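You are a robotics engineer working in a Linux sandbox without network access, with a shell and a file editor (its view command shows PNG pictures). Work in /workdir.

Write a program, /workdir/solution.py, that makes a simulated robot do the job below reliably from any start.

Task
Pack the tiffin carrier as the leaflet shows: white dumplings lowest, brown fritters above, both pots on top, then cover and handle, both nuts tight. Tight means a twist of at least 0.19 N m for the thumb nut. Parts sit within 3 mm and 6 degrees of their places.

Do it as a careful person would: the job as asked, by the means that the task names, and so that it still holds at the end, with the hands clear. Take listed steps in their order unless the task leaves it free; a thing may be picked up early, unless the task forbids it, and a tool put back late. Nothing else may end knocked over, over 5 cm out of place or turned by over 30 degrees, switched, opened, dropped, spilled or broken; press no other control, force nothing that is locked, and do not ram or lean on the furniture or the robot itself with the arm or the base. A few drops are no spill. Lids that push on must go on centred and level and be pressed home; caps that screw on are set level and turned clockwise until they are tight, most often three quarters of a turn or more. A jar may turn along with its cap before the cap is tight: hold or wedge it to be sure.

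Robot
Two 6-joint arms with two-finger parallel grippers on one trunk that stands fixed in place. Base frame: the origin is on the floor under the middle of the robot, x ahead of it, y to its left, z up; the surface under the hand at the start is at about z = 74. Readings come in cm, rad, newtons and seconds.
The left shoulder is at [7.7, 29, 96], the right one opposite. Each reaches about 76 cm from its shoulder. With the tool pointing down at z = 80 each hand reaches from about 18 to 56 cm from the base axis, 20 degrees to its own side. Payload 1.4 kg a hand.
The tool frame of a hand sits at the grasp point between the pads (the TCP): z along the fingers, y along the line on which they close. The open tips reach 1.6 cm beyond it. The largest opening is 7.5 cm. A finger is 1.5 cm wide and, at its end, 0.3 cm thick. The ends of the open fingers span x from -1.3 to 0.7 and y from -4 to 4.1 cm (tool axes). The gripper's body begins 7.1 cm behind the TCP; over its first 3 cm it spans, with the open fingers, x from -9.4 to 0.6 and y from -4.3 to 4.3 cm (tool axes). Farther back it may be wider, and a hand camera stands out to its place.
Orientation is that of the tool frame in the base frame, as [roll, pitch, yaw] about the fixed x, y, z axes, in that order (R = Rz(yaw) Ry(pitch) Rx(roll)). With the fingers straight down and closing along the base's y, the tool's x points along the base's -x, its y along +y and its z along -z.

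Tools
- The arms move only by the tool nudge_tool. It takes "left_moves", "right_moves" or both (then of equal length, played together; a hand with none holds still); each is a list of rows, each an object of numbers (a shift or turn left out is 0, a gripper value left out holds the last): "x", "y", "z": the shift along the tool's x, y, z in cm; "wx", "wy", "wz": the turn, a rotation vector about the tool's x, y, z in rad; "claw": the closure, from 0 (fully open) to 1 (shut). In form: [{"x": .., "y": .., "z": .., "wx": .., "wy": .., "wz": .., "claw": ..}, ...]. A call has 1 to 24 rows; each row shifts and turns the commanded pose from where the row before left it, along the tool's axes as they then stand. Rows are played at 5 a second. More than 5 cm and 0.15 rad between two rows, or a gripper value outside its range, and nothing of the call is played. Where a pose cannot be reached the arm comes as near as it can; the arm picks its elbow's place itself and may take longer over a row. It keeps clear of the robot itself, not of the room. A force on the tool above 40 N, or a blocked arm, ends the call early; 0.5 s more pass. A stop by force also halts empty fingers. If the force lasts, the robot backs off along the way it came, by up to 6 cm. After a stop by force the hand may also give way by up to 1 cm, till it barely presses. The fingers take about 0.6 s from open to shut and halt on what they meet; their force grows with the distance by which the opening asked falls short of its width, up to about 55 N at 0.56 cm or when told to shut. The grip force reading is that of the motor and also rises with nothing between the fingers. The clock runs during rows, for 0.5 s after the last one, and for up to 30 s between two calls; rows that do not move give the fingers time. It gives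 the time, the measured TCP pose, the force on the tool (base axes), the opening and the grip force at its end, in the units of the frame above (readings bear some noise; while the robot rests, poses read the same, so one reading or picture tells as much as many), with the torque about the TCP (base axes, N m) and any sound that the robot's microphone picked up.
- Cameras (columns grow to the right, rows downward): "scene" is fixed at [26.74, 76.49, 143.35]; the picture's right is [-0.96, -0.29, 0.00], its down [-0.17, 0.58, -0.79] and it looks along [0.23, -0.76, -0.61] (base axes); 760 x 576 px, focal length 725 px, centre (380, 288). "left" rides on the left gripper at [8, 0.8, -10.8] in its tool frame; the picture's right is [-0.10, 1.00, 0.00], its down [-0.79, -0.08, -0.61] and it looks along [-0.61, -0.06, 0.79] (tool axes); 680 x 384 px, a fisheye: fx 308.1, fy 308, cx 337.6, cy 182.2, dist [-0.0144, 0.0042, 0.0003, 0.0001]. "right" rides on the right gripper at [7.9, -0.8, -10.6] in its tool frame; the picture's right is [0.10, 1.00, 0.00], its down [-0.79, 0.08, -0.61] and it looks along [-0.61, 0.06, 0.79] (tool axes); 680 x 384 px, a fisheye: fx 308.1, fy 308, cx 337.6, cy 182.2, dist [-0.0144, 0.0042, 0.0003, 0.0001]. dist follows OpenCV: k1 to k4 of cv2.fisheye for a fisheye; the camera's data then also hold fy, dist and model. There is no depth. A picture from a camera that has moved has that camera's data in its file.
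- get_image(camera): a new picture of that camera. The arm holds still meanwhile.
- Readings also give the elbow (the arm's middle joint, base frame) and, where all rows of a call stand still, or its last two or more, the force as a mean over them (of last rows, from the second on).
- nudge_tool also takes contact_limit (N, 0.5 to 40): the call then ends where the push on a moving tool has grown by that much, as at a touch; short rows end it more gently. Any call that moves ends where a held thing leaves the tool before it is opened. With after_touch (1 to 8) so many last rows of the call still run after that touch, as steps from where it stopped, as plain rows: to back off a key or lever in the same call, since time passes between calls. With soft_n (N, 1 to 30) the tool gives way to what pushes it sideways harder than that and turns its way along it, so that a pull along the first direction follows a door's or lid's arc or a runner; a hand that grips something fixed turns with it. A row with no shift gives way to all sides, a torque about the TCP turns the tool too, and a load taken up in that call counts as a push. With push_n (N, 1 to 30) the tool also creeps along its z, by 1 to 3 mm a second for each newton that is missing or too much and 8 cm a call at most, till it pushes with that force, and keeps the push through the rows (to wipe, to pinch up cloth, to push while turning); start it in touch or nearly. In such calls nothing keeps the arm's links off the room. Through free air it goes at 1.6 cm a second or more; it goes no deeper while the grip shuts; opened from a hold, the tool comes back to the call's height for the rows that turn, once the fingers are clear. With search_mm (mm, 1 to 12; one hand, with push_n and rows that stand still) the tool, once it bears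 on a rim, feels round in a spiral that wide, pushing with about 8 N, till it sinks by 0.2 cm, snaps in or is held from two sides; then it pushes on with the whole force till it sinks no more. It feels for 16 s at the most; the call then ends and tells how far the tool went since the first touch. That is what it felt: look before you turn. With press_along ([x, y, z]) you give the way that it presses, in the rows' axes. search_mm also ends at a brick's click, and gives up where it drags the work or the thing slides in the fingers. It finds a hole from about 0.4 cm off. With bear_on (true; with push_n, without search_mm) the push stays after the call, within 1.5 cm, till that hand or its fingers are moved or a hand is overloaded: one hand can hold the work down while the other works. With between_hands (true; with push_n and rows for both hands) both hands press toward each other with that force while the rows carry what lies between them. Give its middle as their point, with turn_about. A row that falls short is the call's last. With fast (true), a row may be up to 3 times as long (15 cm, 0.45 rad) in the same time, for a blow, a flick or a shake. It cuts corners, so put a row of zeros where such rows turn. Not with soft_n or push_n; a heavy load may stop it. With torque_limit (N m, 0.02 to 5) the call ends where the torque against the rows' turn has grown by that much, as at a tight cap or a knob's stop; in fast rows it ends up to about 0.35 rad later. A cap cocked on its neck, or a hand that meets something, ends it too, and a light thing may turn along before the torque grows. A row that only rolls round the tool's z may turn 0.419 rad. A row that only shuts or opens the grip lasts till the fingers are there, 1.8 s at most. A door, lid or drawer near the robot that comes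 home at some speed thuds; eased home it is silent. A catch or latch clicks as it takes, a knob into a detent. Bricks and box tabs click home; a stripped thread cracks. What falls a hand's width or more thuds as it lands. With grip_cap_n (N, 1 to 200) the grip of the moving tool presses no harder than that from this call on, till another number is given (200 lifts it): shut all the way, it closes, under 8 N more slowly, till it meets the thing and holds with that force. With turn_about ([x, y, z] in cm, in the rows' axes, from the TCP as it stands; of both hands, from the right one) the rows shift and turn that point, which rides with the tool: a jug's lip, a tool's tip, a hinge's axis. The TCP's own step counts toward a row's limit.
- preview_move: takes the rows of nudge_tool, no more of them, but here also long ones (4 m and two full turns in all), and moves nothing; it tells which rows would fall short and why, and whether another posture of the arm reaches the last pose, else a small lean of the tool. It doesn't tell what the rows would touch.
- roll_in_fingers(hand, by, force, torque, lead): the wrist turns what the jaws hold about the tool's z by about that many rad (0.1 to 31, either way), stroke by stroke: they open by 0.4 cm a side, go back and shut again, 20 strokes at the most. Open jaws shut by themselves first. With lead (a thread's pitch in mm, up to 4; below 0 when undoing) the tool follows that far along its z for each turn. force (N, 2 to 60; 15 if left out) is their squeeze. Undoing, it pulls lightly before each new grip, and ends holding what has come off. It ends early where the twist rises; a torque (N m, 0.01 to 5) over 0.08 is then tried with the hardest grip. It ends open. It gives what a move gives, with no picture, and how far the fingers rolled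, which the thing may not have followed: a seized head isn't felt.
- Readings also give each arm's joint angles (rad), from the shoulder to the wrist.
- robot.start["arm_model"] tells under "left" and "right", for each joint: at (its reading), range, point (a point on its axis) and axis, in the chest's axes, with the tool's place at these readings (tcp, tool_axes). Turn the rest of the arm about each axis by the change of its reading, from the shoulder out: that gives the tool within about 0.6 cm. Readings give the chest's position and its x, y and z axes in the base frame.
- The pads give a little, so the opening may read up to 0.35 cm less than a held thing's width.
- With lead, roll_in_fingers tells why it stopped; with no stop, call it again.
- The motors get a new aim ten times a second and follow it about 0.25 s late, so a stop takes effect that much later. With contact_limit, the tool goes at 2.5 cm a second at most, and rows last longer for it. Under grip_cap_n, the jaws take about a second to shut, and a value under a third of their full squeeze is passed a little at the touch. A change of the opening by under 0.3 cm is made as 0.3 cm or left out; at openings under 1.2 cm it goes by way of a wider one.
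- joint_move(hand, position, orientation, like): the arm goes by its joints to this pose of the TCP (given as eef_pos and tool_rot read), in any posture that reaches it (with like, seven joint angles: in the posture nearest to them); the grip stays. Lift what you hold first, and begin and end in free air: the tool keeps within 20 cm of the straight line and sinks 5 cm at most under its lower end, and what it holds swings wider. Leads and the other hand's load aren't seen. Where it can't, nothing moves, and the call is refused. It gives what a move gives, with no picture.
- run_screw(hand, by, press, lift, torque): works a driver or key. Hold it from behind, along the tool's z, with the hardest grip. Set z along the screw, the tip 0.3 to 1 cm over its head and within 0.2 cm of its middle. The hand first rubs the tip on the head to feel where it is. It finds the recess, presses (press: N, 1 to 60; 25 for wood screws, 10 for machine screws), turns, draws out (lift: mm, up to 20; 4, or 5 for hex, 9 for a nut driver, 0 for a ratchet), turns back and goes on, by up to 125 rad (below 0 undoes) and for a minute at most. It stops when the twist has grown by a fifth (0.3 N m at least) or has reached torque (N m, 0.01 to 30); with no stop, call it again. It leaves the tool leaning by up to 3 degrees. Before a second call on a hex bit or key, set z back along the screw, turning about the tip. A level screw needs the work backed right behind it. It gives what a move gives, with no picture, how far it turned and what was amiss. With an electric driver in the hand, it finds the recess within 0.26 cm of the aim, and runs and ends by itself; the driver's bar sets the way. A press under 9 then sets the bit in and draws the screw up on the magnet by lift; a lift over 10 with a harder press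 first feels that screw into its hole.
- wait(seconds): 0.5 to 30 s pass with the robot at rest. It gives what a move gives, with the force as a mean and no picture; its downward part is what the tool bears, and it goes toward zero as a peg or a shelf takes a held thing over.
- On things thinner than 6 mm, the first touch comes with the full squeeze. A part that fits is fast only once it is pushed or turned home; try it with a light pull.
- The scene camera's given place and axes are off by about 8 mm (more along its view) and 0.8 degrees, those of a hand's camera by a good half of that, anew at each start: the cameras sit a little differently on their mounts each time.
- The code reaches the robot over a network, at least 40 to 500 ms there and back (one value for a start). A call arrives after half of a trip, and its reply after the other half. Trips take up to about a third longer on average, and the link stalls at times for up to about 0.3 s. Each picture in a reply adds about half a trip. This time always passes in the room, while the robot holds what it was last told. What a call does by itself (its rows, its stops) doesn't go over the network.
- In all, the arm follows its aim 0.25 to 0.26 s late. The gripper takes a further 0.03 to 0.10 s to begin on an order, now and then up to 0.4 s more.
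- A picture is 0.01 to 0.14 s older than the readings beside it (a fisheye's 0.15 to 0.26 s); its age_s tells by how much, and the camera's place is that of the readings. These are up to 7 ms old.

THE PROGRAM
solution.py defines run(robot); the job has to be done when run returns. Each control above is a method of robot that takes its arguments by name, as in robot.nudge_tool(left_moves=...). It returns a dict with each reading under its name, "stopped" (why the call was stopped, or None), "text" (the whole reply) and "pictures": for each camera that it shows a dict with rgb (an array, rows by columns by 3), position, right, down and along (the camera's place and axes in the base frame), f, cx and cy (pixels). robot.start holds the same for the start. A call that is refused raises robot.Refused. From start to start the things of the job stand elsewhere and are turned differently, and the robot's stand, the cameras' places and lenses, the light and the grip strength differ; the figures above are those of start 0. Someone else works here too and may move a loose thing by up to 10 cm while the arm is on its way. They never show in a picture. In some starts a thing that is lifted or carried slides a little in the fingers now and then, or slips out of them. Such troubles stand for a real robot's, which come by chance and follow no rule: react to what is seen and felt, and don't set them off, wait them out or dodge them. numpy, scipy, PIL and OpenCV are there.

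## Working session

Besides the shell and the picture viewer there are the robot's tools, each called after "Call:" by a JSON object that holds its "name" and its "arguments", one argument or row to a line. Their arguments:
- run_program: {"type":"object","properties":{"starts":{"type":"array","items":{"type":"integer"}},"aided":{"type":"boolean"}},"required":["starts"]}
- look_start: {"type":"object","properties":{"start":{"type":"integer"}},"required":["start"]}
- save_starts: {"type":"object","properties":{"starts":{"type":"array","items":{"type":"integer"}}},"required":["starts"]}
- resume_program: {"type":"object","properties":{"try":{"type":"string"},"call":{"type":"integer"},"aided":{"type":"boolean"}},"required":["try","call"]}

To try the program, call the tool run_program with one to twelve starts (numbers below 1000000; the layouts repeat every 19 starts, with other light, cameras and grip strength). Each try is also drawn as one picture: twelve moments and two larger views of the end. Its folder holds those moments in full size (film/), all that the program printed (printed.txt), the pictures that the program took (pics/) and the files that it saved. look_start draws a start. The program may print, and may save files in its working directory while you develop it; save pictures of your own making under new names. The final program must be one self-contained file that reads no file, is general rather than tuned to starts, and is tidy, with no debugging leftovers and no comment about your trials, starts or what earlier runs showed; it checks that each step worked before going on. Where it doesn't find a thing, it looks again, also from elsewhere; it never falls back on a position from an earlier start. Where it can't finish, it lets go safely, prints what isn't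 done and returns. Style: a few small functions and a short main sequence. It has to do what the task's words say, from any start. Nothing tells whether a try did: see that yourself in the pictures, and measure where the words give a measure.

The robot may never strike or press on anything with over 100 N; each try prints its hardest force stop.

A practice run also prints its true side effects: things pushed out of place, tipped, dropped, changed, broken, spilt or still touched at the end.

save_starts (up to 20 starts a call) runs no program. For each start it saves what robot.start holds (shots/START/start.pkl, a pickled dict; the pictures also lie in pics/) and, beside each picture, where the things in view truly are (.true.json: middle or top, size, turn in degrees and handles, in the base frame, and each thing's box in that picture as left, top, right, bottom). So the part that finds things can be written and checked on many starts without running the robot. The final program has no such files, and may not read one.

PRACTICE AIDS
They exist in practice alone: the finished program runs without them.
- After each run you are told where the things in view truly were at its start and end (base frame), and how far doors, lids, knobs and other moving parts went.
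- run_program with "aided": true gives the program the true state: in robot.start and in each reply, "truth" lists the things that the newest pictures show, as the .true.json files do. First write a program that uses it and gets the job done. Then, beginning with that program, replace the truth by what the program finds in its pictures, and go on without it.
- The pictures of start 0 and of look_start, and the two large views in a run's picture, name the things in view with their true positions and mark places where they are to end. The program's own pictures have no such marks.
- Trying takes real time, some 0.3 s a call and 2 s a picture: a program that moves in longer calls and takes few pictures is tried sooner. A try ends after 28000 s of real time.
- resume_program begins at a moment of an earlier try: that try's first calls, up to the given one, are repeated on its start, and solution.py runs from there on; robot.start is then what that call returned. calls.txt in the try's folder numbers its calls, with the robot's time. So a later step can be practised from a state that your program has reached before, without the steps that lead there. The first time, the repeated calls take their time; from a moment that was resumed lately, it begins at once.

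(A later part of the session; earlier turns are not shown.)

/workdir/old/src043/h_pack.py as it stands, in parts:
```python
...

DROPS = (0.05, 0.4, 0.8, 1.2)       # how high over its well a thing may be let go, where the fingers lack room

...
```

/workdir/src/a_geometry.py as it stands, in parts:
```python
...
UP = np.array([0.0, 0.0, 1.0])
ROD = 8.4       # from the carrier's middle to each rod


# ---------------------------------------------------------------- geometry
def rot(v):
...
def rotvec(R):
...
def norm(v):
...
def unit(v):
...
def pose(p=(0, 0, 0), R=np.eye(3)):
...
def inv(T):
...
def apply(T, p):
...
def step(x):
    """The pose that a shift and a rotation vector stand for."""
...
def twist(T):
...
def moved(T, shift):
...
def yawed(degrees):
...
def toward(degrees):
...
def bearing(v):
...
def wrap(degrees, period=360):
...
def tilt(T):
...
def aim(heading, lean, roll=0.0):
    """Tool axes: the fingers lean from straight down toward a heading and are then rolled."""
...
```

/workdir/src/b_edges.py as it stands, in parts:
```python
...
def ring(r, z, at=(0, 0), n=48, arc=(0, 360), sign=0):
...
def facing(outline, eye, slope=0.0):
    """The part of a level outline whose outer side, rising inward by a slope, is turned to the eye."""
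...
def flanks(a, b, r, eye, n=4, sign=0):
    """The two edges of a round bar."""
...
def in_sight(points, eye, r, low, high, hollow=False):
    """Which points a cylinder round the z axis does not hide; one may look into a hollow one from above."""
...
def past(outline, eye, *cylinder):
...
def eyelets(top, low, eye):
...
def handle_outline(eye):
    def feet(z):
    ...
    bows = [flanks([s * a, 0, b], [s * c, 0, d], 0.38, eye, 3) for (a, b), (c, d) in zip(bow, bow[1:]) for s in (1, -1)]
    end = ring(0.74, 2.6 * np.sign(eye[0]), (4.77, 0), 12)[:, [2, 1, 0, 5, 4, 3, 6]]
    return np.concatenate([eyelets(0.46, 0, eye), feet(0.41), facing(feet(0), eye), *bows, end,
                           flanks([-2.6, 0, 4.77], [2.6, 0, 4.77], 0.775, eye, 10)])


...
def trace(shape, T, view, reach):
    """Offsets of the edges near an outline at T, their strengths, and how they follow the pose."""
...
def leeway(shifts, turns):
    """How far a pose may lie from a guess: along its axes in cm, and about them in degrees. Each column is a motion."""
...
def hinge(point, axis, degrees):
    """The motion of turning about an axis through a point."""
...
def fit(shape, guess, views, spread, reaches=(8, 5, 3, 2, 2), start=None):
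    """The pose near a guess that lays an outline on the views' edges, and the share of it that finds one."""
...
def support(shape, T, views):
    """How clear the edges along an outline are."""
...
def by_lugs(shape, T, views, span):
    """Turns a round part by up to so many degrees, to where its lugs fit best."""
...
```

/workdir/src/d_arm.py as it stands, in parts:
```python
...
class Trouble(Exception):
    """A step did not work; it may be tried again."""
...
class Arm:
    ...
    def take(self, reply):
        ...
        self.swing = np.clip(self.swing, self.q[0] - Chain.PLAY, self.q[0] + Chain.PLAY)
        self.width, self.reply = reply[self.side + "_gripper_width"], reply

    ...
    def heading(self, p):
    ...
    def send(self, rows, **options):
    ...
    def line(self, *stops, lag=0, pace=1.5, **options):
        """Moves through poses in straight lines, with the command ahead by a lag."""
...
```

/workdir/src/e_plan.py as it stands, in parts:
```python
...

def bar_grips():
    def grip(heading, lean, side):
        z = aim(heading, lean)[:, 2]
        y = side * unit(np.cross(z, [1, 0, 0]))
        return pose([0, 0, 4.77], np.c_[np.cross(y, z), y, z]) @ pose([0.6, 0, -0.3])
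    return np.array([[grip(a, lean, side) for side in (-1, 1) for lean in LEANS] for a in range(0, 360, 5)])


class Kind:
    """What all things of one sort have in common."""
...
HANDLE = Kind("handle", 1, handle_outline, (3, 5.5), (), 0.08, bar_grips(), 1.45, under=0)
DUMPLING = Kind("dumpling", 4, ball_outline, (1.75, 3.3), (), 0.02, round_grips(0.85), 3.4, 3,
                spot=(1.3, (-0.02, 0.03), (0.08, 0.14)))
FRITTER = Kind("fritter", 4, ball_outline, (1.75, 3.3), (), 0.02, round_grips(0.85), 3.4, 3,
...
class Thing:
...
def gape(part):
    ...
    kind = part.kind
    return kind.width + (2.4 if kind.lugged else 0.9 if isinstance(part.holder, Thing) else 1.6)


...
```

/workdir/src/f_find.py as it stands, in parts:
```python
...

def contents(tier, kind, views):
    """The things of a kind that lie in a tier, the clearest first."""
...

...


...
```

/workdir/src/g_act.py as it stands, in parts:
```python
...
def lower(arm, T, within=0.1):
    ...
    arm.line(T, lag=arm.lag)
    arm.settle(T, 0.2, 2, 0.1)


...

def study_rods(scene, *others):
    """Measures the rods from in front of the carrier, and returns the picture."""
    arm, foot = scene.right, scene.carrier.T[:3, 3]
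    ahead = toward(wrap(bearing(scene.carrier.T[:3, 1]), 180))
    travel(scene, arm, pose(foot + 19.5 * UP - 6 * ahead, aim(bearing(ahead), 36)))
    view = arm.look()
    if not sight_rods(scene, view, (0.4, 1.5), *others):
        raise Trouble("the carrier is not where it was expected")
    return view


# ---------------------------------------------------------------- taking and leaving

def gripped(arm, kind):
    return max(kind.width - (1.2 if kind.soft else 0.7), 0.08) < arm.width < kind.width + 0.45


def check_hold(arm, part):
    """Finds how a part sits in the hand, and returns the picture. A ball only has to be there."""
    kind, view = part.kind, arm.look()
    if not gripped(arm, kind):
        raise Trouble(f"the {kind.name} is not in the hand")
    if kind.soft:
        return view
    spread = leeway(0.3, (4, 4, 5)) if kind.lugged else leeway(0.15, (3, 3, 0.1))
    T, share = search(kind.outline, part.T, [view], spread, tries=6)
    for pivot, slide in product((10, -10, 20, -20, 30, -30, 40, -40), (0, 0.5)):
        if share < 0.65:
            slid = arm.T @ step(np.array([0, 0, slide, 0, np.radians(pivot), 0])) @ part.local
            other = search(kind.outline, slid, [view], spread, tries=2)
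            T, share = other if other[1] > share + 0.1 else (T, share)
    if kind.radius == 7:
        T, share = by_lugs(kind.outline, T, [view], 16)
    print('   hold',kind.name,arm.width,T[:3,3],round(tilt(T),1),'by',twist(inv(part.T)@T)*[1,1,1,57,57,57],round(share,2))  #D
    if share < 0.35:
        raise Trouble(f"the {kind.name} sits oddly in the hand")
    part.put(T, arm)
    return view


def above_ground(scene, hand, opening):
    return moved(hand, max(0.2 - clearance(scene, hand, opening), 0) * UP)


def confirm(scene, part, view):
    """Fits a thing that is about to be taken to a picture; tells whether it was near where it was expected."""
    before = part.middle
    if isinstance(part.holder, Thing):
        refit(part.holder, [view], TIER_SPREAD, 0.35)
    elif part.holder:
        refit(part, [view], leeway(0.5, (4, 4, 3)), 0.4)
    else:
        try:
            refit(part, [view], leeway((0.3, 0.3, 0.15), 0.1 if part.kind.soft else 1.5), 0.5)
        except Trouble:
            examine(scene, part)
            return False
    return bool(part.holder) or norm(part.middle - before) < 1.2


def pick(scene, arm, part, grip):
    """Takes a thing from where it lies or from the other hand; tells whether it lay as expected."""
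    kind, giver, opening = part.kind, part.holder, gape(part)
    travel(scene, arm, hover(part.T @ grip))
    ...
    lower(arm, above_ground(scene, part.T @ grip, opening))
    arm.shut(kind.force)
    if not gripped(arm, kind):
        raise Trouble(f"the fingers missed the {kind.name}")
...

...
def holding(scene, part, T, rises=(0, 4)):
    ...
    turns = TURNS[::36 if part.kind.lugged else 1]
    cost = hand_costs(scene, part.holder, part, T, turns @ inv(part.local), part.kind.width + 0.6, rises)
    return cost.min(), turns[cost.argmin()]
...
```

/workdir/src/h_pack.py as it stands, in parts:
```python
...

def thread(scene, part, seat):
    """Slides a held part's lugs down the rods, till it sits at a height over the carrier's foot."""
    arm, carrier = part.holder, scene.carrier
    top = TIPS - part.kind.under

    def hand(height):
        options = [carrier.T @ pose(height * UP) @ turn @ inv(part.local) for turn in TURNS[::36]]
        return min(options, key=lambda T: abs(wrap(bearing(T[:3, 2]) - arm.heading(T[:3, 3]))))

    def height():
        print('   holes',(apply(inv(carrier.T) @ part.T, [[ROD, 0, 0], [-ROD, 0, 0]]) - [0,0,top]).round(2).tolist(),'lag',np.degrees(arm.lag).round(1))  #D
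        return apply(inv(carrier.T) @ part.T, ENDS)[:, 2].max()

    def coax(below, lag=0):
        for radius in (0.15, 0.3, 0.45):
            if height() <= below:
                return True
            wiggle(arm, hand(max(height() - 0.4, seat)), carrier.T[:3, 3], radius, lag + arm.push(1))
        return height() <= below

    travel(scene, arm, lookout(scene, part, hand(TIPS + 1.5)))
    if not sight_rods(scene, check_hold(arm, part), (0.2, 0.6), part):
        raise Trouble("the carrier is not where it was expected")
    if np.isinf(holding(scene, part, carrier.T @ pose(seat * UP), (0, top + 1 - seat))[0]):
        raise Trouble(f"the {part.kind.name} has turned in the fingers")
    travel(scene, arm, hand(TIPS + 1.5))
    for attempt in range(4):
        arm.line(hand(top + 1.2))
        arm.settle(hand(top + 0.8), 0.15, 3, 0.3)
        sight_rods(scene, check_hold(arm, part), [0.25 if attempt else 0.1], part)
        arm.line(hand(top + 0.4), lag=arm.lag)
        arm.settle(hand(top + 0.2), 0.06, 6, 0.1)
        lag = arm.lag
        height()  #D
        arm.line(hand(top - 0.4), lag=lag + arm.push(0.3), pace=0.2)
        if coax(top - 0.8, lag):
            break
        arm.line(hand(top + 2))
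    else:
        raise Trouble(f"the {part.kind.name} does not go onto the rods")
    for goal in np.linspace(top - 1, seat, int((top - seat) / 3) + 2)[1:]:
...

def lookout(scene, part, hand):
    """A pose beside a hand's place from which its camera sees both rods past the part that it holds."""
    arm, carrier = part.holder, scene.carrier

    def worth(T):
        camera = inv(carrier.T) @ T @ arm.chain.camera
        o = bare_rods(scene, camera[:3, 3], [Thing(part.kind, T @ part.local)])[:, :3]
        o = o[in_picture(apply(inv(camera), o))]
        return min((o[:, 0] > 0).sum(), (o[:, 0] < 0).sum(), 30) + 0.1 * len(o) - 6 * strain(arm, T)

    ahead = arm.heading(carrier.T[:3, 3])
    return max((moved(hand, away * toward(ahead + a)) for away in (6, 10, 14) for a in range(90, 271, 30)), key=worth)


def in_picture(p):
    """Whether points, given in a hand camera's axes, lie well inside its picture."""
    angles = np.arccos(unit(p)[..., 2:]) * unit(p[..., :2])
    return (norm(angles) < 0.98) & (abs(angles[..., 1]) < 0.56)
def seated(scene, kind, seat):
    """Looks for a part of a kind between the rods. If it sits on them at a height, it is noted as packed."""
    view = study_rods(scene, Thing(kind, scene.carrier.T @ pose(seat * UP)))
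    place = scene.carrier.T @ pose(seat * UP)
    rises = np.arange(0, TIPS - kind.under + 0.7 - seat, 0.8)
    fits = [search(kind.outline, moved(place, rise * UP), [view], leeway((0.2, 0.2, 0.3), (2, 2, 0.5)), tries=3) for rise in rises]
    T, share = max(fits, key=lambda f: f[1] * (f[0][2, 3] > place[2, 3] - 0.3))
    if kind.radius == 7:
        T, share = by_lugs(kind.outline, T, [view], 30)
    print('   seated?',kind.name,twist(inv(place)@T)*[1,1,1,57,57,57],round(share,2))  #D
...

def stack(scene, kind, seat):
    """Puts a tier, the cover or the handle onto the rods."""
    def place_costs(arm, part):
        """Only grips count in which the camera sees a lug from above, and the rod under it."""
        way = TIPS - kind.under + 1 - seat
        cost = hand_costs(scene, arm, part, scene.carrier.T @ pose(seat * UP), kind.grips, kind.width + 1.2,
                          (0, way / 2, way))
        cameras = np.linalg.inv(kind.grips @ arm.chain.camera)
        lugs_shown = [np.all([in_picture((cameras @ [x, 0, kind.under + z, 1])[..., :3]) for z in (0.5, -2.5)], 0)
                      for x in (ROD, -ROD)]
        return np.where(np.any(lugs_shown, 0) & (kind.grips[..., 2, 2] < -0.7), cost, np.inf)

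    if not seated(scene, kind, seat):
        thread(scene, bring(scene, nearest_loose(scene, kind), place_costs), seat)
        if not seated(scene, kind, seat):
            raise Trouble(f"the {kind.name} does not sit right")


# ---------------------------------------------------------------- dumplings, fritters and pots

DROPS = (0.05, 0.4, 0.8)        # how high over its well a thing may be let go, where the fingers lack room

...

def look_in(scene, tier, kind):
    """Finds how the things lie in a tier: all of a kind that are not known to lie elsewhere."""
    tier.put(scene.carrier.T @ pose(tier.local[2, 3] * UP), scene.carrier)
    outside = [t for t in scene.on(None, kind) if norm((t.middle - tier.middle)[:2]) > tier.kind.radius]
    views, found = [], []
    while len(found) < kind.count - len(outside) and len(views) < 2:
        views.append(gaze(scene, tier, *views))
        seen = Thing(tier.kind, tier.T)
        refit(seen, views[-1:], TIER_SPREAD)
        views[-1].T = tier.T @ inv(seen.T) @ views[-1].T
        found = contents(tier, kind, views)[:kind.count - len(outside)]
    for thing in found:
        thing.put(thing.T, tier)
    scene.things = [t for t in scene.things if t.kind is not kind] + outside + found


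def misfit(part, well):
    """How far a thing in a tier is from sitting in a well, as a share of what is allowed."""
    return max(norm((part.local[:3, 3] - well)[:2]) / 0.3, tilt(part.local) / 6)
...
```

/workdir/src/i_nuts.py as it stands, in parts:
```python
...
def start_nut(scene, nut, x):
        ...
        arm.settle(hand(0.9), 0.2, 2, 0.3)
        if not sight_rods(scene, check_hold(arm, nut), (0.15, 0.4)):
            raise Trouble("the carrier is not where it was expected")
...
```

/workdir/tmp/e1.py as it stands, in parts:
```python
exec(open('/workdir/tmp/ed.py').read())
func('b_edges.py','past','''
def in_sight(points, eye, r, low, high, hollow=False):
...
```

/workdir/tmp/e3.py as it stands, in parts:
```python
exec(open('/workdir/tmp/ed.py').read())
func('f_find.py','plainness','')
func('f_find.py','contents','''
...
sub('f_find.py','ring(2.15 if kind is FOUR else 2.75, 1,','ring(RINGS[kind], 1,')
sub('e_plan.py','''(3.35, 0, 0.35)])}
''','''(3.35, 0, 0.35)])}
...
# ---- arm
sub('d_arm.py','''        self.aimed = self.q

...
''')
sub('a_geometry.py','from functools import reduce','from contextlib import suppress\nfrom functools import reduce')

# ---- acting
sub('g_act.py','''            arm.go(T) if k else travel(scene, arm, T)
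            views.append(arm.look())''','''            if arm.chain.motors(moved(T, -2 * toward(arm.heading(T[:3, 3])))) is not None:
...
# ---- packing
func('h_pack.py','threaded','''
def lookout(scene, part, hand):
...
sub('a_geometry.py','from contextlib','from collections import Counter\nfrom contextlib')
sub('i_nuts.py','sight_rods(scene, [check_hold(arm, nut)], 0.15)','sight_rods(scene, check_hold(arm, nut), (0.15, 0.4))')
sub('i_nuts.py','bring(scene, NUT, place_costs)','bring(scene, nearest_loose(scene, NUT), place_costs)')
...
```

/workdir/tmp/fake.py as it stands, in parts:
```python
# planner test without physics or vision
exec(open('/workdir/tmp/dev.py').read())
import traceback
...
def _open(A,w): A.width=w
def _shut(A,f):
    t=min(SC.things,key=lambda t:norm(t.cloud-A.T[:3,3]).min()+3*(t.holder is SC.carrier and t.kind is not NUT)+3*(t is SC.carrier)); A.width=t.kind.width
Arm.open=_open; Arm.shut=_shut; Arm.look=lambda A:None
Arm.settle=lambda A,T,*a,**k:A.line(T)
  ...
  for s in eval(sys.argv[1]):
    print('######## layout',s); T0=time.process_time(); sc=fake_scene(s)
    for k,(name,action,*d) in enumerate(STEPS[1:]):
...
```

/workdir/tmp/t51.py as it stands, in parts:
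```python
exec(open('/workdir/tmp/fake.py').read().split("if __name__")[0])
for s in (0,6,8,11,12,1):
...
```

```bash
cd /workdir; cat > tmp/e.py <<'E'
exec(open('/workdir/tmp/ed.py').read())
# ---- handle outline and grips
sub('b_edges.py','''    return np.concatenate([eyelets(0.46, 0, eye), feet(0.41), facing(feet(0), eye), *bows, end,
                           flanks([-2.6, 0, 4.77], [2.6, 0, 4.77], 0.775, eye, 10)])''','''    o = np.concatenate([eyelets(0.46, 0, eye), feet(0.41), facing(feet(0), eye), *bows])
    o = o[in_sight(np.roll(o[:, :3] - BAR, -1, 1), np.roll(eye - BAR, -1), 0.8, -2.6, 2.6)]
    return np.r_[o, end, flanks(BAR - [2.6, 0, 0], BAR + [2.6, 0, 0], 0.775, eye, 10)]''')
sub('b_edges.py','''(4.77, 0), 12)''','''(BAR[2], 0), 12)''')
sub('a_geometry.py','''ROD = 8.4       # from the carrier's middle to each rod
''','''ROD = 8.4                       # from the carrier's middle to each rod
BAR = np.array([0, 0, 4.77])    # the middle of the handle's bar
''')
func('e_plan.py','bar_grips','''
def bar_grips():
    """Grips across the handle's bar, near that end of it which the camera is over."""
    def grip(heading, lean, side):
        z = aim(heading, lean)[:, 2]
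        y = side * unit(np.cross(z, [1, 0, 0]))
        return pose(BAR + [1.5 * side, 0, 0], np.c_[np.cross(y, z), y, z]) @ pose([0.6, 0, -0.3])
    return np.array([[grip(a, lean, side) for side in (-1, 1) for lean in LEANS] for a in range(0, 360, 5)])
''')
sub('e_plan.py','''round_grips(0.85), 3.4, 3,
                spot=(1.3, (-0.02''','''round_grips(0.85), 3.2, 3,
                spot=(1.3, (-0.02''')
sub('e_plan.py','''round_grips(0.85), 3.4, 3,
               spot=(1.3, (0.36''','''round_grips(0.85), 3.2, 3,
               spot=(1.3, (0.36''')
sub('e_plan.py','''0.9 if isinstance(part.holder, Thing) else 1.6)''','''1.0 if isinstance(part.holder, Thing) else 1.8)''')
# ---- gripping
func('d_arm.py','shut','''
    def shut(self, force, width=0.0):
        self.send([{"claw": 1 - width / 7.5}], grip_cap_n=force)
''','    ')
sub('d_arm.py','''self.width, self.reply = reply[self.side + "_gripper_width"], reply''','''self.width, self.squeeze = reply[self.side + "_gripper_width"], reply[self.side + "_finger_force"]
        self.reply = reply  #D''')
func('g_act.py','gripped','''
def gripped(arm, kind):
    return max(kind.width - 0.7, 0.08) < arm.width < kind.width + 0.45 and arm.squeeze > 0.8


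def slips(part, size):
    """The ways in which a held part may have slid and turned between the pads."""
    hand = inv(part.local)
    x, y, z = hand[:3, :3].T
    axle = (BAR, toward(0)) if part.kind is HANDLE else (0 * UP, UP)
    return np.c_[leeway(0.08, 0.4 if part.kind is HANDLE else 1.2), np.r_[size * x, 0, 0, 0], np.r_[size * z, 0, 0, 0],
                 hinge(apply(hand, [0, 0, 0.8]), y, 12 * size), hinge(*axle, 12 * size * part.kind.lugged)]
''')
func('g_act.py','check_hold','''
def check_hold(arm, part):
    """Finds how a part sits in the hand, and returns the picture. A ball only has to be there."""
    kind, view = part.kind, arm.look()
    if not gripped(arm, kind):
        raise Trouble(f"the {kind.name} is not in the hand")
    if kind.soft:
        return view
    if kind is HANDLE:      # the pads set its bar square
        part.local = pose(R=yawed(-wrap(bearing(part.local[:3, 0]), 180))) @ part.local

    def near(guess, size, tries):
        found = search(kind.outline, guess, [view], slips(part, size), 0.8, tries)
        return by_lugs(kind.outline, found[0], [view], 16) if kind.radius == 7 else found

    T, share = near(part.T, 0.4 if kind.lugged else 0.2, 24)
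    for pivot in (0, 10, -10, 20, -20, 30, -30, 40, -40, 0):
        if share < (0.65 if pivot else 0.8):
            other = near(arm.T @ pose(R=rot([0, np.radians(pivot), 0])) @ part.local if pivot else T, 0.4, 8 if pivot else 24)
            T, share = other if other[1] > share + 0.05 + abs(pivot) / 300 else (T, share)
    print('   hold',kind.name,arm.width,T[:3,3],round(tilt(T),1),'by',twist(inv(part.T)@T)*[1,1,1,57,57,57],round(share,2))  #D
    if share < 0.4:
        raise Trouble(f"the {kind.name} sits oddly in the hand")
    part.put(T, arm)
    return view
''')
func('g_act.py','confirm','''
def confirm(scene, part, view):
    """Fits a thing that is about to be taken to a picture; tells whether it was near where it was expected."""
    before = part.middle
    if isinstance(part.holder, Thing):
        refit(part.holder, [view], TIER_SPREAD, 0.35)
    elif part.holder:
        refit(part, [view], leeway(0.5, (4, 4, 3)), 0.4)
    else:
        try:
            refit(part, [view], leeway((0.3, 0.3, 0.15), 0.1 if part.kind.soft else 1.5), 0.5)
        except Trouble:
            examine(scene, part)
            return False
        if part.kind.soft and norm(part.middle - before) < 0.8:     # one picture tells little of a ball's distance
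            ray = unit(part.middle - view.T[:3, 3])
            part.put(moved(part.T, ray * (ray @ (before - part.middle))))
    return bool(part.holder) or norm(part.middle - before) < 1.2
''')
sub('g_act.py','''    arm.shut(kind.force)
''','''    arm.shut(kind.force, (kind.width - 0.35) * kind.soft)
''')
sub('g_act.py','''    arm.settle(T, 0.2, 2, 0.1)
''','''    arm.settle(T, 1.5 * within, 3, 0.1)
''')
# ---- contents
func('f_find.py','vacant','''
def vacancy(tier, well, views):
    """How clearly the far side of a well shows, which a thing in it would hide."""
    def clarity(r, z):
        def arc(eye):
            away = bearing(well - eye)
            return past(ring(r, z, well[:2], 20, (away - 40, away + 40)), eye, 6.9, 0, 4.6, True)
        return support(arc, fit(arc, tier.T, views, leeway((0.08, 0.08, 0.05), 0.01), (3, 2))[0], views)
    return (clarity(RINGS[tier.kind] - 0.25, well[2]) + clarity(RINGS[tier.kind], 1)) / 2
''')
func('f_find.py','contents','''
def contents(tier, kind, views, places):
    """The things of a kind that lie in a tier near some places, the clearest first."""
    def outline(eye):
        o = kind.outline(eye)
        return o[in_sight(o[:, :3] + place, eye + place, 7, 0, 4.7, True) & (o[:, 2] > 1.2 * kind.soft)]

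    wells, found, kept = WELLS[tier.kind], [], []
    vacancies = np.array([vacancy(tier, well, views) for well in wells])
    for place in places:
        spread = leeway((0.3, 0.3, 0.01), 0.1) if kind.soft else leeway((0.4, 0.4, 0.1), (5, 5, 0.1))
        T = search(outline, tier.T @ pose(place), views, spread, 0.6, 4, (6, 4, 3, 2, 2))[0]
        place = apply(inv(tier.T), T[:3, 3])
        doubt = max(vacancies[norm(wells - place) < 1.9], default=0.45)
        if norm(place[:2]) < 7.1 - kind.radius:
            found.append((support(outline, T, views) - max(doubt, 0.25), Thing(kind, T)))
    for merit, thing in sorted(found, key=lambda f: -f[0]):
        if merit > 0.15 and all(norm(thing.middle - other.middle) > 1.8 * kind.radius for other in kept):
            print('   inside',apply(inv(tier.T),thing.T[:3,3]),round(tilt(inv(tier.T)@thing.T),1),round(merit,2),vacancies)  #D
            kept.append(thing)
    return kept
''')
func('b_edges.py','search','''
def search(shape, guess, views, spread, enough=0.75, tries=16, reaches=(12, 8, 5, 3, 2, 2)):
    """The best of fits from several starts: far round the guess, and close round the best so far."""
    found, dice = fit(shape, guess, views, spread, reaches), np.random.default_rng(0)
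    for k in range(1, tries):
        if found[1] > enough:
            break
        away = spread @ dice.normal(size=spread.shape[1])
        start = found[0] @ step(0.4 * away) if k % 3 == 0 else guess @ step(away)
        found = max(found, fit(shape, guess, views, spread, reaches[2 * (k % 3 != 1):], start), key=lambda f: f[1])
    return found
''')
sub('h_pack.py','DROPS = (0.05, 0.4, 0.8)        #','DROPS = (0.05, 0.4, 0.8, 1.2)   #')
func('h_pack.py','look_in','''
def look_in(scene, tier, kind):
    """Finds how the things lie in a tier: all of a kind that are not known to lie elsewhere."""
    tier.put(scene.carrier.T @ pose(tier.local[2, 3] * UP), scene.carrier)
    outside = [t for t in scene.on(None, kind) if norm((t.middle - tier.middle)[:2]) > tier.kind.radius]
    wells, views, found = list(WELLS[tier.kind]), [], []
    floor = [np.array([x, y, wells[0][2]]) for x, y in product(np.arange(-5, 5.1, 1), repeat=2) if np.hypot(x, y) < 5.5]
    for places in wells, wells + floor:
        if len(found) < kind.count - len(outside):
            views.append(gaze(scene, tier, *views))
            seen = Thing(tier.kind, tier.T)
            refit(seen, views[-1:], TIER_SPREAD)
            views[-1].T = tier.T @ inv(seen.T) @ views[-1].T
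            found = contents(tier, kind, views, places)[:kind.count - len(outside)]
    for thing in found:
        thing.put(thing.T, tier)
    scene.things = [t for t in scene.things if t.kind is not kind] + outside + found
''')
func('h_pack.py','fill','''
def well_costs(scene, arm, part, well):
    """The cost of each grip for setting a part into a well; better it is steep enough for the camera to see the tier."""
    kind, tier = part.kind, scene.stack()[-1]
    costs = [3 * drop + hand_costs(scene, arm, part, tier.T @ pose(well + drop * UP), kind.grips, kind.width + 0.7, (0, 3, 6))
             for drop in DROPS]
    return np.min(costs, 0) + 4 * (kind.grips[..., 2, 2] > -0.6)


def hardest_first(scene, tier, kind):
    """A tier's wells, sorted by how hard they are to get at when the others are full."""
    full, things = [Thing(kind, tier.T @ pose(well)) for well in WELLS[tier.kind]], scene.things
    scene.things = [t for t in things if t.kind is not kind] + full
    costs = [min(well_costs(scene, arm, part, well).min() for arm in scene.arms) for part, well in zip(full, WELLS[tier.kind])]
    print('   wells',np.array(costs))  #D
    scene.things = things
    return WELLS[tier.kind][np.argsort(costs)[::-1]]


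def fill(scene, kind):
    """Fills the wells of the topmost tier, and sets right what is off their middles if the fingers get at it."""
    def allowed(part, k):
        handy = any(np.isfinite(hand_costs(scene, arm, part, part.T, kind.grips, gape(part))).any() for arm in scene.arms)
        return 0.75 + 0.12 * corrections[k] ** 2 if handy else 2.2

    tier, corrections = scene.stack()[-1], Counter()
    wells = hardest_first(scene, tier, kind)
    for _ in range(5 * len(wells)):
        look_in(scene, tier, kind)
        inside = scene.on(tier, kind)
        done = {k: part for part, k in product(inside, range(len(wells)))
                if misfit(part, wells[k]) < 2.2 and misfit(part, wells[k]) < allowed(part, k)}
        print('  fill',[round(min(misfit(t,w) for w in wells),2) for t in inside],len(done))  #D
        todo = [k for k in range(len(wells)) if k not in done]
        if not todo:
            return
        strays = [(part, k) for part in inside if part not in done.values() for k in todo]
        if strays:
            part, k = min(strays, key=lambda stray: norm(stray[0].local[:3, 3] - wells[stray[1]]))
            corrections[k] += 1
        else:
            part, k = nearest_loose(scene, kind), todo[0]
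        nest(scene, bring(scene, part, lambda arm, part: well_costs(scene, arm, part, wells[k])), wells[k])
    raise Trouble(f"a {kind.name} does not stay in its well")
''')
sub('g_act.py','''turns @ inv(part.local), part.kind.width + 0.6, rises)''','''turns @ inv(part.local), part.kind.width + 0.7, rises)''')
# ---- threading
func('h_pack.py','thread','''
def thread(scene, part, seat):
    """Slides a held part's lugs down the rods, till it sits at a height over the carrier's foot."""
    arm, carrier = part.holder, scene.carrier
    top = TIPS - part.kind.under

    def hand(height):
        options = [carrier.T @ pose(height * UP) @ turn @ inv(part.local) for turn in TURNS[::36]]
        return min(options, key=lambda T: norm(rotvec(T[:3, :3].T @ posture[:3, :3])))

    def height():
        print('   holes',(apply(inv(carrier.T) @ part.T, [[ROD, 0, 0], [-ROD, 0, 0]]) - [0,0,top]).round(2).tolist(),'lag',np.degrees(arm.lag).round(1))  #D
        return apply(inv(carrier.T) @ part.T, ENDS)[:, 2].max()

    def coax(below, lag=0):
        for radius in (0.15, 0.3):
            if height() <= below:
                return True
            wiggle(arm, hand(max(height() - 0.4, seat)), carrier.T[:3, 3], radius, lag + arm.push(1))
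        return height() <= below

    for attempt in range(4):
        cost, turn = holding(scene, part, carrier.T @ pose(seat * UP), (0, top + 1 - seat))
        if np.isinf(cost):
            raise Trouble(f"the {part.kind.name} has turned in the fingers")
        posture = carrier.T @ turn @ inv(part.local)
        if attempt % 2 == 0:
            travel(scene, arm, lookout(scene, part, hand(TIPS + 1.5)))
            if not sight_rods(scene, check_hold(arm, part), (0.2, 0.6), part):
                raise Trouble("the carrier is not where it was expected")
            travel(scene, arm, hand(TIPS + 1.5))
        arm.line(hand(top + 1.2))
        arm.settle(hand(top + 0.8), 0.15, 3, 0.3)
        sight_rods(scene, check_hold(arm, part), [0.25 if attempt % 2 else 0.1], part)
        arm.line(hand(top + 0.4), lag=arm.lag)
        arm.settle(hand(top + 0.2), 0.06, 6, 0.1)
        lag = arm.lag
        height()  #D
        arm.line(hand(top - 0.4), lag=lag + arm.push(0.3), pace=0.2)
        if coax(top - 0.8, lag):
            break
        arm.line(hand(top + 2), hand(TIPS + 1.5))
    else:
        raise Trouble(f"the {part.kind.name} does not go onto the rods")
    for goal in np.linspace(top - 1, seat, int((top - seat) / 3) + 2)[1:]:
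        arm.line(hand(goal), lag=arm.push(1), pace=0.8)
        coax(goal + 0.6)
    let_go(part)
''')
func('h_pack.py','lookout','''
def lookout(scene, part, hand):
    """A pose beside a hand's place from which its camera sees both rods past the part that it holds."""
    arm, carrier, options = part.holder, scene.carrier, []
    ahead, middle = arm.heading(carrier.T[:3, 3]), apply(hand @ part.local, 2 * UP)
    for away, way, yaw, pitch in product((6, 10, 14, 18), range(90, 271, 30), (0, -25, 25), (0, 20)):
        R = yawed(yaw) @ rot(np.radians(pitch) * unit(np.cross(UP, (hand @ arm.chain.camera)[:3, 2])))
        T = pose(middle + away * toward(ahead + way) + pitch / 6 * UP, R) @ moved(hand, -middle)
        camera = inv(carrier.T) @ T @ arm.chain.camera
        o = bare_rods(scene, camera[:3, 3], [Thing(part.kind, T @ part.local)])[:, :3]
        o = o[in_picture(apply(inv(camera), o))]
        shown = min((o[:, 0] > 0).sum(), (o[:, 0] < 0).sum(), 24) + 0.1 * len(o)
        options.append((shown - 6 * strain(arm, T) - (away + abs(yaw) / 2 + pitch) / 5, T))
        options[-1]+=((away,way,yaw,pitch,(o[:, 0] > 0).sum(), (o[:, 0] < 0).sum()),)  #D
    print('   lookout',*max(options, key=lambda option: option[0])[2])  #D
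    return max(options, key=lambda option: option[0])[1]
''')
func('h_pack.py','stack','''
def stack(scene, kind, seat):
    """Puts a tier, the cover or the handle onto the rods."""
    def place_costs(arm, part):
        """Only grips count in which the camera sees a lug from above, and the rod under it."""
        way = TIPS - kind.under + 1 - seat
        cost = hand_costs(scene, arm, part, scene.carrier.T @ pose(seat * UP), kind.grips, kind.width + 1.2,
                          (0, way / 2, way))
        cameras = np.linalg.inv(kind.grips @ arm.chain.camera)
        lugs = np.array([[(cameras @ [x, 0, kind.under + z, 1])[..., :3] for z in (0.5, -2.5)] for x in (ROD, -ROD)])
        shown = in_picture(lugs).all(1)
        if kind is HANDLE:      # its bar hides the far lug
            shown &= lugs[:, 0, ..., 1] > 0
        return np.where(shown.any(0) & (kind.grips[..., 2, 2] < -0.7), cost, np.inf)

    if not seated(scene, kind, seat):
        thread(scene, bring(scene, nearest_loose(scene, kind), place_costs), seat)
        if not seated(scene, kind, seat):
            raise Trouble(f"the {kind.name} does not sit right")
''')
E
python3 tmp/e.py; python3 - <<'E'
import re
s=open('/workdir/tmp/fake.py').read()
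s=s.replace("def _shut(A,f):","def _shut(A,f,w=0):").replace("A.width=t.kind.width\n","A.width=t.kind.width; A.squeeze=3\n")
open('/workdir/tmp/fake.py','w').write(s)
exec(open('/workdir/tmp/dev.py').read())
G=HANDLE.grips; print((np.sign(G[...,0,0])==np.sign(G[...,0,3])).mean())
E
(python3 tmp/fake.py "range(0,19,2)" > tmp/f1.txt 2>&1 &  python3 tmp/fake.py "range(1,19,2)" > tmp/f2.txt 2>&1; wait); cat tmp/f1.txt tmp/f2.txt | grep -c "step the nuts"; cat tmp/f1.txt tmp/f2.txt | grep -i "trouble\|error"
```

```text
1.0
0
AttributeError: 'NoneType' object has no attribute 'T'
AttributeError: 'NoneType' object has no attribute 'T'
```

```bash
cd /workdir; tail -12 tmp/f1.txt | cut -c1-200
```

```text
    nest(scene, bring(scene, part, lambda arm, part: well_costs(scene, arm, part, wells[k])), wells[k])
                ~~~~~^^^^^^^^^^^^^^^^^^^^^^^^^^^^^^^^^^^^^^^^^^^^^^^^^^^^^^^^^^^^^^^^^^^^^^^
  File "/workdir/src/g_act.py", line 407, in bring
    elif pick(scene, arm, part, kind.grips[best(cost)]):
         ~~~~^^^^^^^^^^^^^^^^^^^^^^^^^^^^^^^^^^^^^^^^^^
  File "/workdir/src/g_act.py", line 277, in pick
    if not confirm(scene, part, arm.look()):
           ~~~~~~~^^^^^^^^^^^^^^^^^^^^^^^^^
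  File "/workdir/src/g_act.py", line 267, in confirm
    ray = unit(part.middle - view.T[:3, 3])
                             ^^^^^^
AttributeError: 'NoneType' object has no attribute 'T'
```

```bash
cd /workdir; sed -i 's/Arm.look=lambda A:None/Arm.look=lambda A:A/' tmp/fake.py; (python3 tmp/fake.py "range(0,19,2)" > tmp/f1.txt 2>&1 &  python3 tmp/fake.py "range(1,19,2)" > tmp/f2.txt 2>&1; wait); cat tmp/f1.txt tmp/f2.txt | grep -c "step the nuts"; cat tmp/f1.txt tmp/f2.txt | grep -i "trouble\|error"; cat tmp/f1.txt tmp/f2.txt | grep "####\|lookout" | tr -s ' ' | sed 's/lookout//' | tr '\n' '|' | sed 's/########/\n/g'; cat tmp/f1.txt tmp/f2.txt | grep "####\|nest" | awk '/####/{printf "\n%s:",$3} /nest/{printf " %s/%s",$2,$3}'
```

```text
19

 layout 0|  18 240 -25 0 11 64|  18 120 25 0 50 24|  18 240 -25 0 17 30|  6 150 0 0 18 9|  6 270 -25 0 22 6|
 layout 2|  18 120 25 0 64 60|  18 120 0 0 50 25|  18 240 -25 0 30 30|  18 240 0 0 12 10|  14 240 -25 0 33 6|
 layout 4|  10 180 25 0 19 36|  18 120 0 0 49 34|  18 270 0 0 36 30|  18 180 0 20 24 28|  18 180 -25 0 36 6|
 layout 6|  18 240 -25 0 26 64|  18 240 -25 0 26 50|  18 240 -25 0 10 30|  14 120 0 0 19 9|  14 240 -25 0 24 6|
 layout 8|  18 240 -25 0 36 64|  18 240 -25 0 31 50|  18 240 -25 0 30 30|  6 150 0 0 20 12|  6 240 -25 0 24 6|
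 layout 10|  18 240 -25 0 41 64|  18 240 0 0 29 50|  18 240 -25 0 12 30|  10 120 0 0 26 8|  10 240 -25 0 24 6|
 layout 12|  18 240 -25 0 36 62|  18 120 25 0 50 29|  18 240 -25 0 18 30|  18 240 0 0 14 10|  10 240 -25 0 24 6|
 layout 14|  18 270 -25 0 26 64|  18 120 0 0 50 27|  18 120 -25 0 35 52|  18 150 -25 20 24 24|  18 150 -25 20 30 20|
 layout 16|  18 120 0 0 64 25|  18 120 25 0 50 32|  18 90 25 0 30 29|  6 150 0 0 13 12|  18 210 0 0 36 6|
 layout 18|  18 270 0 0 30 64|  18 120 0 0 50 23|  18 120 0 0 30 32|  18 150 -25 20 22 24|  18 180 0 0 36 6|
 layout 1|  18 120 25 0 62 35|  18 120 25 0 50 33|  18 270 -25 0 24 30|  18 150 0 0 40 8|  6 120 25 0 6 25|
 layout 3|  18 120 0 0 64 25|  18 120 0 0 49 25|  18 240 -25 0 40 30|  18 150 -25 20 42 24|  18 150 -25 0 16 22|
 layout 5|  18 90 25 0 52 46|  18 120 0 0 49 23|  18 240 -25 0 36 30|  18 150 0 20 24 18|  10 270 -25 0 26 6|
 layout 7|  18 270 0 0 36 64|  18 120 0 0 50 34|  18 120 0 0 37 32|  18 150 0 20 33 24|  14 210 0 0 30 6|
 layout 9|  18 270 -25 0 24 64|  18 240 -25 0 44 50|  18 240 -25 0 36 30|  18 150 0 20 22 22|  18 150 -25 20 30 21|
 layout 11|  18 240 -25 0 34 64|  6 180 0 0 19 30|  18 240 -25 0 26 30|  18 240 0 0 14 10|  10 240 -25 0 24 6|
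 layout 13|  18 120 0 0 64 23|  18 120 25 0 50 28|  18 240 0 0 31 30|  18 150 0 20 24 24|  10 270 -25 0 24 6|
 layout 15|  18 120 25 0 64 18|  18 120 25 0 50 30|  18 240 0 0 30 30|  18 150 0 20 22 24|  10 180 0 0 6 6|
 layout 17|  18 120 25 0 64 29|  18 120 25 0 50 22|  18 90 25 0 30 36|  6 150 -25 0 11 12|  10 240 -25 0 24 6|
0: 1.7/0.8 1.5/0.05 0.9/0.05 0.8/0.05 2.0/0.8 2.2/0.05 0.8/0.05 0.9/0.05 1.8/0.05 1.3/0.05
2: 0.5/0.05 0.5/0.05 0.5/0.05 0.5/0.05 0.7/0.05 0.6/0.05 0.5/0.05 0.6/0.05 1.0/0.05 0.7/0.05
4: 0.5/0.05 0.5/0.05 0.5/0.05 0.4/0.05 0.7/0.05 0.6/0.05 0.5/0.05 0.5/0.05 1.0/0.05 0.9/0.05
6: 1.9/0.8 1.7/0.05 0.9/0.05 1.1/0.05 2.2/0.8 1.7/0.4 1.1/0.05 1.0/0.05 2.3/0.05 1.4/0.05
8: 1.9/0.8 1.7/0.05 0.9/0.05 1.0/0.05 2.2/0.8 1.6/0.4 1.0/0.05 1.1/0.05 2.2/0.05 1.3/0.05
10: 1.4/0.05 0.8/0.05 0.6/0.05 0.7/0.05 1.6/0.05 1.0/0.05 0.6/0.05 0.7/0.05 1.9/0.05 0.9/0.05
12: 2.3/0.4 1.4/0.05 0.8/0.05 0.9/0.05 1.9/0.8 2.1/0.05 0.8/0.05 0.9/0.05 1.9/0.05 1.2/0.05
14: 0.7/0.05 0.5/0.05 0.5/0.05 0.4/0.05 0.9/0.05 0.6/0.05 0.5/0.05 0.4/0.05 0.8/0.05 0.7/0.05
16: 1.4/0.05 0.8/0.05 0.6/0.05 0.7/0.05 1.7/0.05 1.0/0.05 0.6/0.05 0.7/0.05 1.4/0.05 2.4/0.05
18: 0.8/0.05 0.6/0.05 0.5/0.05 0.5/0.05 0.9/0.05 0.7/0.05 0.6/0.05 0.5/0.05 0.8/0.05 0.7/0.05
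1: 1.5/0.05 1.1/0.05 0.6/0.05 0.6/0.05 1.9/0.05 1.3/0.05 0.6/0.05 0.7/0.05 1.3/0.05 1.1/0.05
3: 0.5/0.05 0.6/0.05 0.5/0.05 0.4/0.05 0.6/0.05 0.9/0.05 0.6/0.05 0.4/0.05 0.8/0.05 0.7/0.05
5: 1.0/0.05 0.6/0.05 0.6/0.05 0.6/0.05 1.1/0.05 0.6/0.05 0.6/0.05 0.6/0.05 1.4/0.05 2.1/1.2
7: 0.6/0.05 0.5/0.05 0.5/0.05 0.4/0.05 0.7/0.05 0.5/0.05 0.6/0.05 0.4/0.05 1.4/0.05 2.4/0.05
9: 0.9/0.05 0.6/0.05 0.6/0.05 0.6/0.05 1.0/0.05 0.6/0.05 0.7/0.05 0.6/0.05 1.5/0.05 0.8/0.05
11: 2.0/0.8 2.2/0.05 0.9/0.05 1.1/0.05 2.7/0.8 2.4/0.4 1.1/0.05 1.2/0.05 2.2/0.05 1.4/0.05
13: 0.9/0.05 0.6/0.05 0.5/0.05 0.5/0.05 1.0/0.05 0.7/0.05 0.6/0.05 0.5/0.05 1.2/0.05 2.2/0.05
15: 0.8/0.05 0.6/0.05 0.5/0.05 0.5/0.05 0.9/0.05 0.7/0.05 0.6/0.05 0.5/0.05 0.8/0.05 0.7/0.05
17: 1.0/0.05 0.9/0.05 0.6/0.05 0.7/0.05 1.1/0.05 1.0/0.05 0.7/0.05 0.7/0.05 1.0/0.05 1.9/0.05
```

```bash
cd /workdir; cat > tmp/e.py <<'E'
exec(open('/workdir/tmp/ed.py').read())
func('g_act.py','sight_rods','''
def sight_rods(scene, views, spreads, *others):
    """Measures where the rods are, with ever wider spreads in cm and degrees; tells whether they were seen."""
    carrier = scene.carrier
    for k, (shift, turn) in enumerate(spreads):
        T, share = search(lambda eye: bare_rods(scene, eye, list(others)), carrier.T, views,
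                          leeway((shift, shift, 0.01), (0.05, 0.05, turn)), 0.8, 8 + int(30 * shift))
        print('   rods by',twist(inv(carrier.T)@T)*[1,1,1,57,57,57],round(share,2),[len(trace(lambda eye: bare_rods(scene, eye, list(others)),T,view,2)[0]) for view in views],round(bearing(T[:3,0]),1))  #D
        if share > (0.55 if k or len(spreads) == 1 else 0.62):
            carrier.put(T)
            return True
    return False
''')
func('g_act.py','study_rods','''
def study_rods(scene, *others):
    """Measures the rods from two places in front of the carrier, and returns the pictures."""
    arm, foot, views = scene.right, scene.carrier.T[:3, 3], []
    for heading in wrap(bearing(scene.carrier.T[:3, 1]), 180) + np.array([25, -20]):
        travel(scene, arm, pose(foot + 19.5 * UP - 6.5 * toward(heading), aim(heading, 36)))
        views.append(arm.look())
    if not sight_rods(scene, views, [(0.4, 1.5), (1.5, 6)], *others):
        raise Trouble("the carrier is not where it was expected")
    return views
''')
sub('h_pack.py','sight_rods(scene, check_hold(arm, part), (0.2, 0.6), part)','sight_rods(scene, [check_hold(arm, part)], [(0.2, 0.4), (0.5, 0.8)], part)')
sub('h_pack.py','sight_rods(scene, check_hold(arm, part), [0.25 if attempt % 2 else 0.1], part)','sight_rods(scene, [check_hold(arm, part)], [(0.25, 0.5) if attempt % 2 else (0.1, 0.25)], part)')
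sub('i_nuts.py','sight_rods(scene, check_hold(arm, nut), (0.15, 0.4))','sight_rods(scene, [check_hold(arm, nut)], [(0.15, 0.3), (0.4, 0.8)])')
sub('h_pack.py','''    view = study_rods(scene, Thing''','''    views = study_rods(scene, Thing''')
sub('h_pack.py','''moved(place, rise * UP), [view], leeway''','''moved(place, rise * UP), views, leeway''')
sub('h_pack.py','''by_lugs(kind.outline, T, [view], 30)''','''by_lugs(kind.outline, T, views, 30)''')
sub('h_pack.py','''(o[:, 0] < 0).sum(), 24) + 0.1 * len(o)''','''(o[:, 0] < 0).sum(), 18) + 0.05 * len(o)''')
sub('h_pack.py','''(away + abs(yaw) / 2 + pitch) / 5''','''away / 3 - abs(yaw) / 12 - pitch / 6''')
E
python3 tmp/e.py; python3 tmp/fake.py "[0,4]" | grep -i "lookout\|trouble\|error\|travel\|nuts"; cat > tmp/x21.py <<'E'
RESUME='044_start7/ck8.pkl'
E
cat tmp/x20.py >> tmp/x21.py; tmp/mk.sh x21
```

```text
   lookout 18 240 -25 0 11 64
   lookout 6 180 0 0 22 17
   lookout 18 240 -25 0 17 30
   lookout 6 150 0 0 18 9
   lookout 6 240 -25 0 7 6
== step the nuts cpu 17 calls 557
   lookout 6 180 25 0 19 22
   travel spare -0.3 2 right [38.94 -9.9  81.26] [ 54.36 -12.53  83.69]
   lookout 18 120 0 0 49 34
   travel spare -0.2 1 left [49.9   1.07 96.62] [ 45.54 -16.4   96.67]
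   travel spare -0.3 2 right [ 32.65 -10.07  81.21] [ 54.36 -12.53  88.29]
   lookout 18 270 0 0 36 30
   travel spare -1.4 2 right [55.64  0.31 82.94] [ 51.73 -12.26  94.32]
   lookout 18 180 0 20 24 28
   lookout 6 240 -25 0 15 6
== step the nuts cpu 26 calls 526
```

Call:
{"name": "resume_program", "arguments": {
  "try": "044_start7",
  "call": 893,
  "aided": true
}}

```text
start 7: the program ran to its end; ended at 3385 s after 1155 calls; force stops 0; side effects: none; picture: runs/045_start7/film.png
truly, at the start (base frame, cm): tiffin carrier middle [52.0, -12.8, 82.5], turned -92.0 degrees; four-well tier middle [55.5, 33.7, 77.5], turned -76.0 degrees; rice dumpling middle [38.0, 0.5, 76.4], turned -122.0 degrees; rice dumpling middle [38.6, -4.9, 76.4], turned -90.0 degrees; rice dumpling middle [38.6, -11.3, 76.4], turned -90.0 degrees; rice dumpling middle [38.6, -17.7, 76.4], turned -90.0 degrees; four-well tier middle [36.9, 25.2, 77.5], turned -89.0 degrees; unniyappam fritter middle [32.3, 1.5, 76.4], turned -90.0 degrees; unniyappam fritter middle [32.2, -4.9, 76.4], turned -90.0 degrees; unniyappam fritter middle [32.2, -11.3, 76.4], turned -90.0 degrees; unniyappam fritter middle [29.5, -17.9, 76.4], turned -127.0 degrees; two-well tier middle [59.2, -49.2, 77.5], turned 14.0 degrees; chutney pot middle [58.7, 15.3, 77.0], turned 141.0 degrees; chutney pot middle [50.9, 17.6, 77.0], turned -174.0 degrees; carrier cover middle [34.4, -43.5, 76.4], turned 2.0 degrees; carrying handle middle [49.3, -31.6, 78.0], turned 2.0 degrees
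truly, at the end (base frame, cm): tiffin carrier middle [51.9, -12.8, 82.5], turned -93.0 degrees; four-well tier middle [52.0, -12.8, 81.7], turned -93.0 degrees; four-well tier middle [51.9, -12.9, 77.1], turned -93.0 degrees; two-well tier middle [51.8, -12.9, 86.3], turned 87.0 degrees; carrier cover middle [51.8, -12.9, 89.8], turned 87.0 degrees; carrying handle middle [52.0, -12.9, 92.2], turned 87.0 degrees; thumb nut middle [54.8, -21.1, 74.8], turned -88.0 degrees; thumb nut middle [52.3, -4.5, 90.8], turned 150.0 degrees; handle board middle [44.7, -42.9, 74.6], turned -88.0 degrees; tier board middle [45.1, 21.3, 74.6], turned -89.0 degrees
9 troubles; Not done: the nuts, probe.
```

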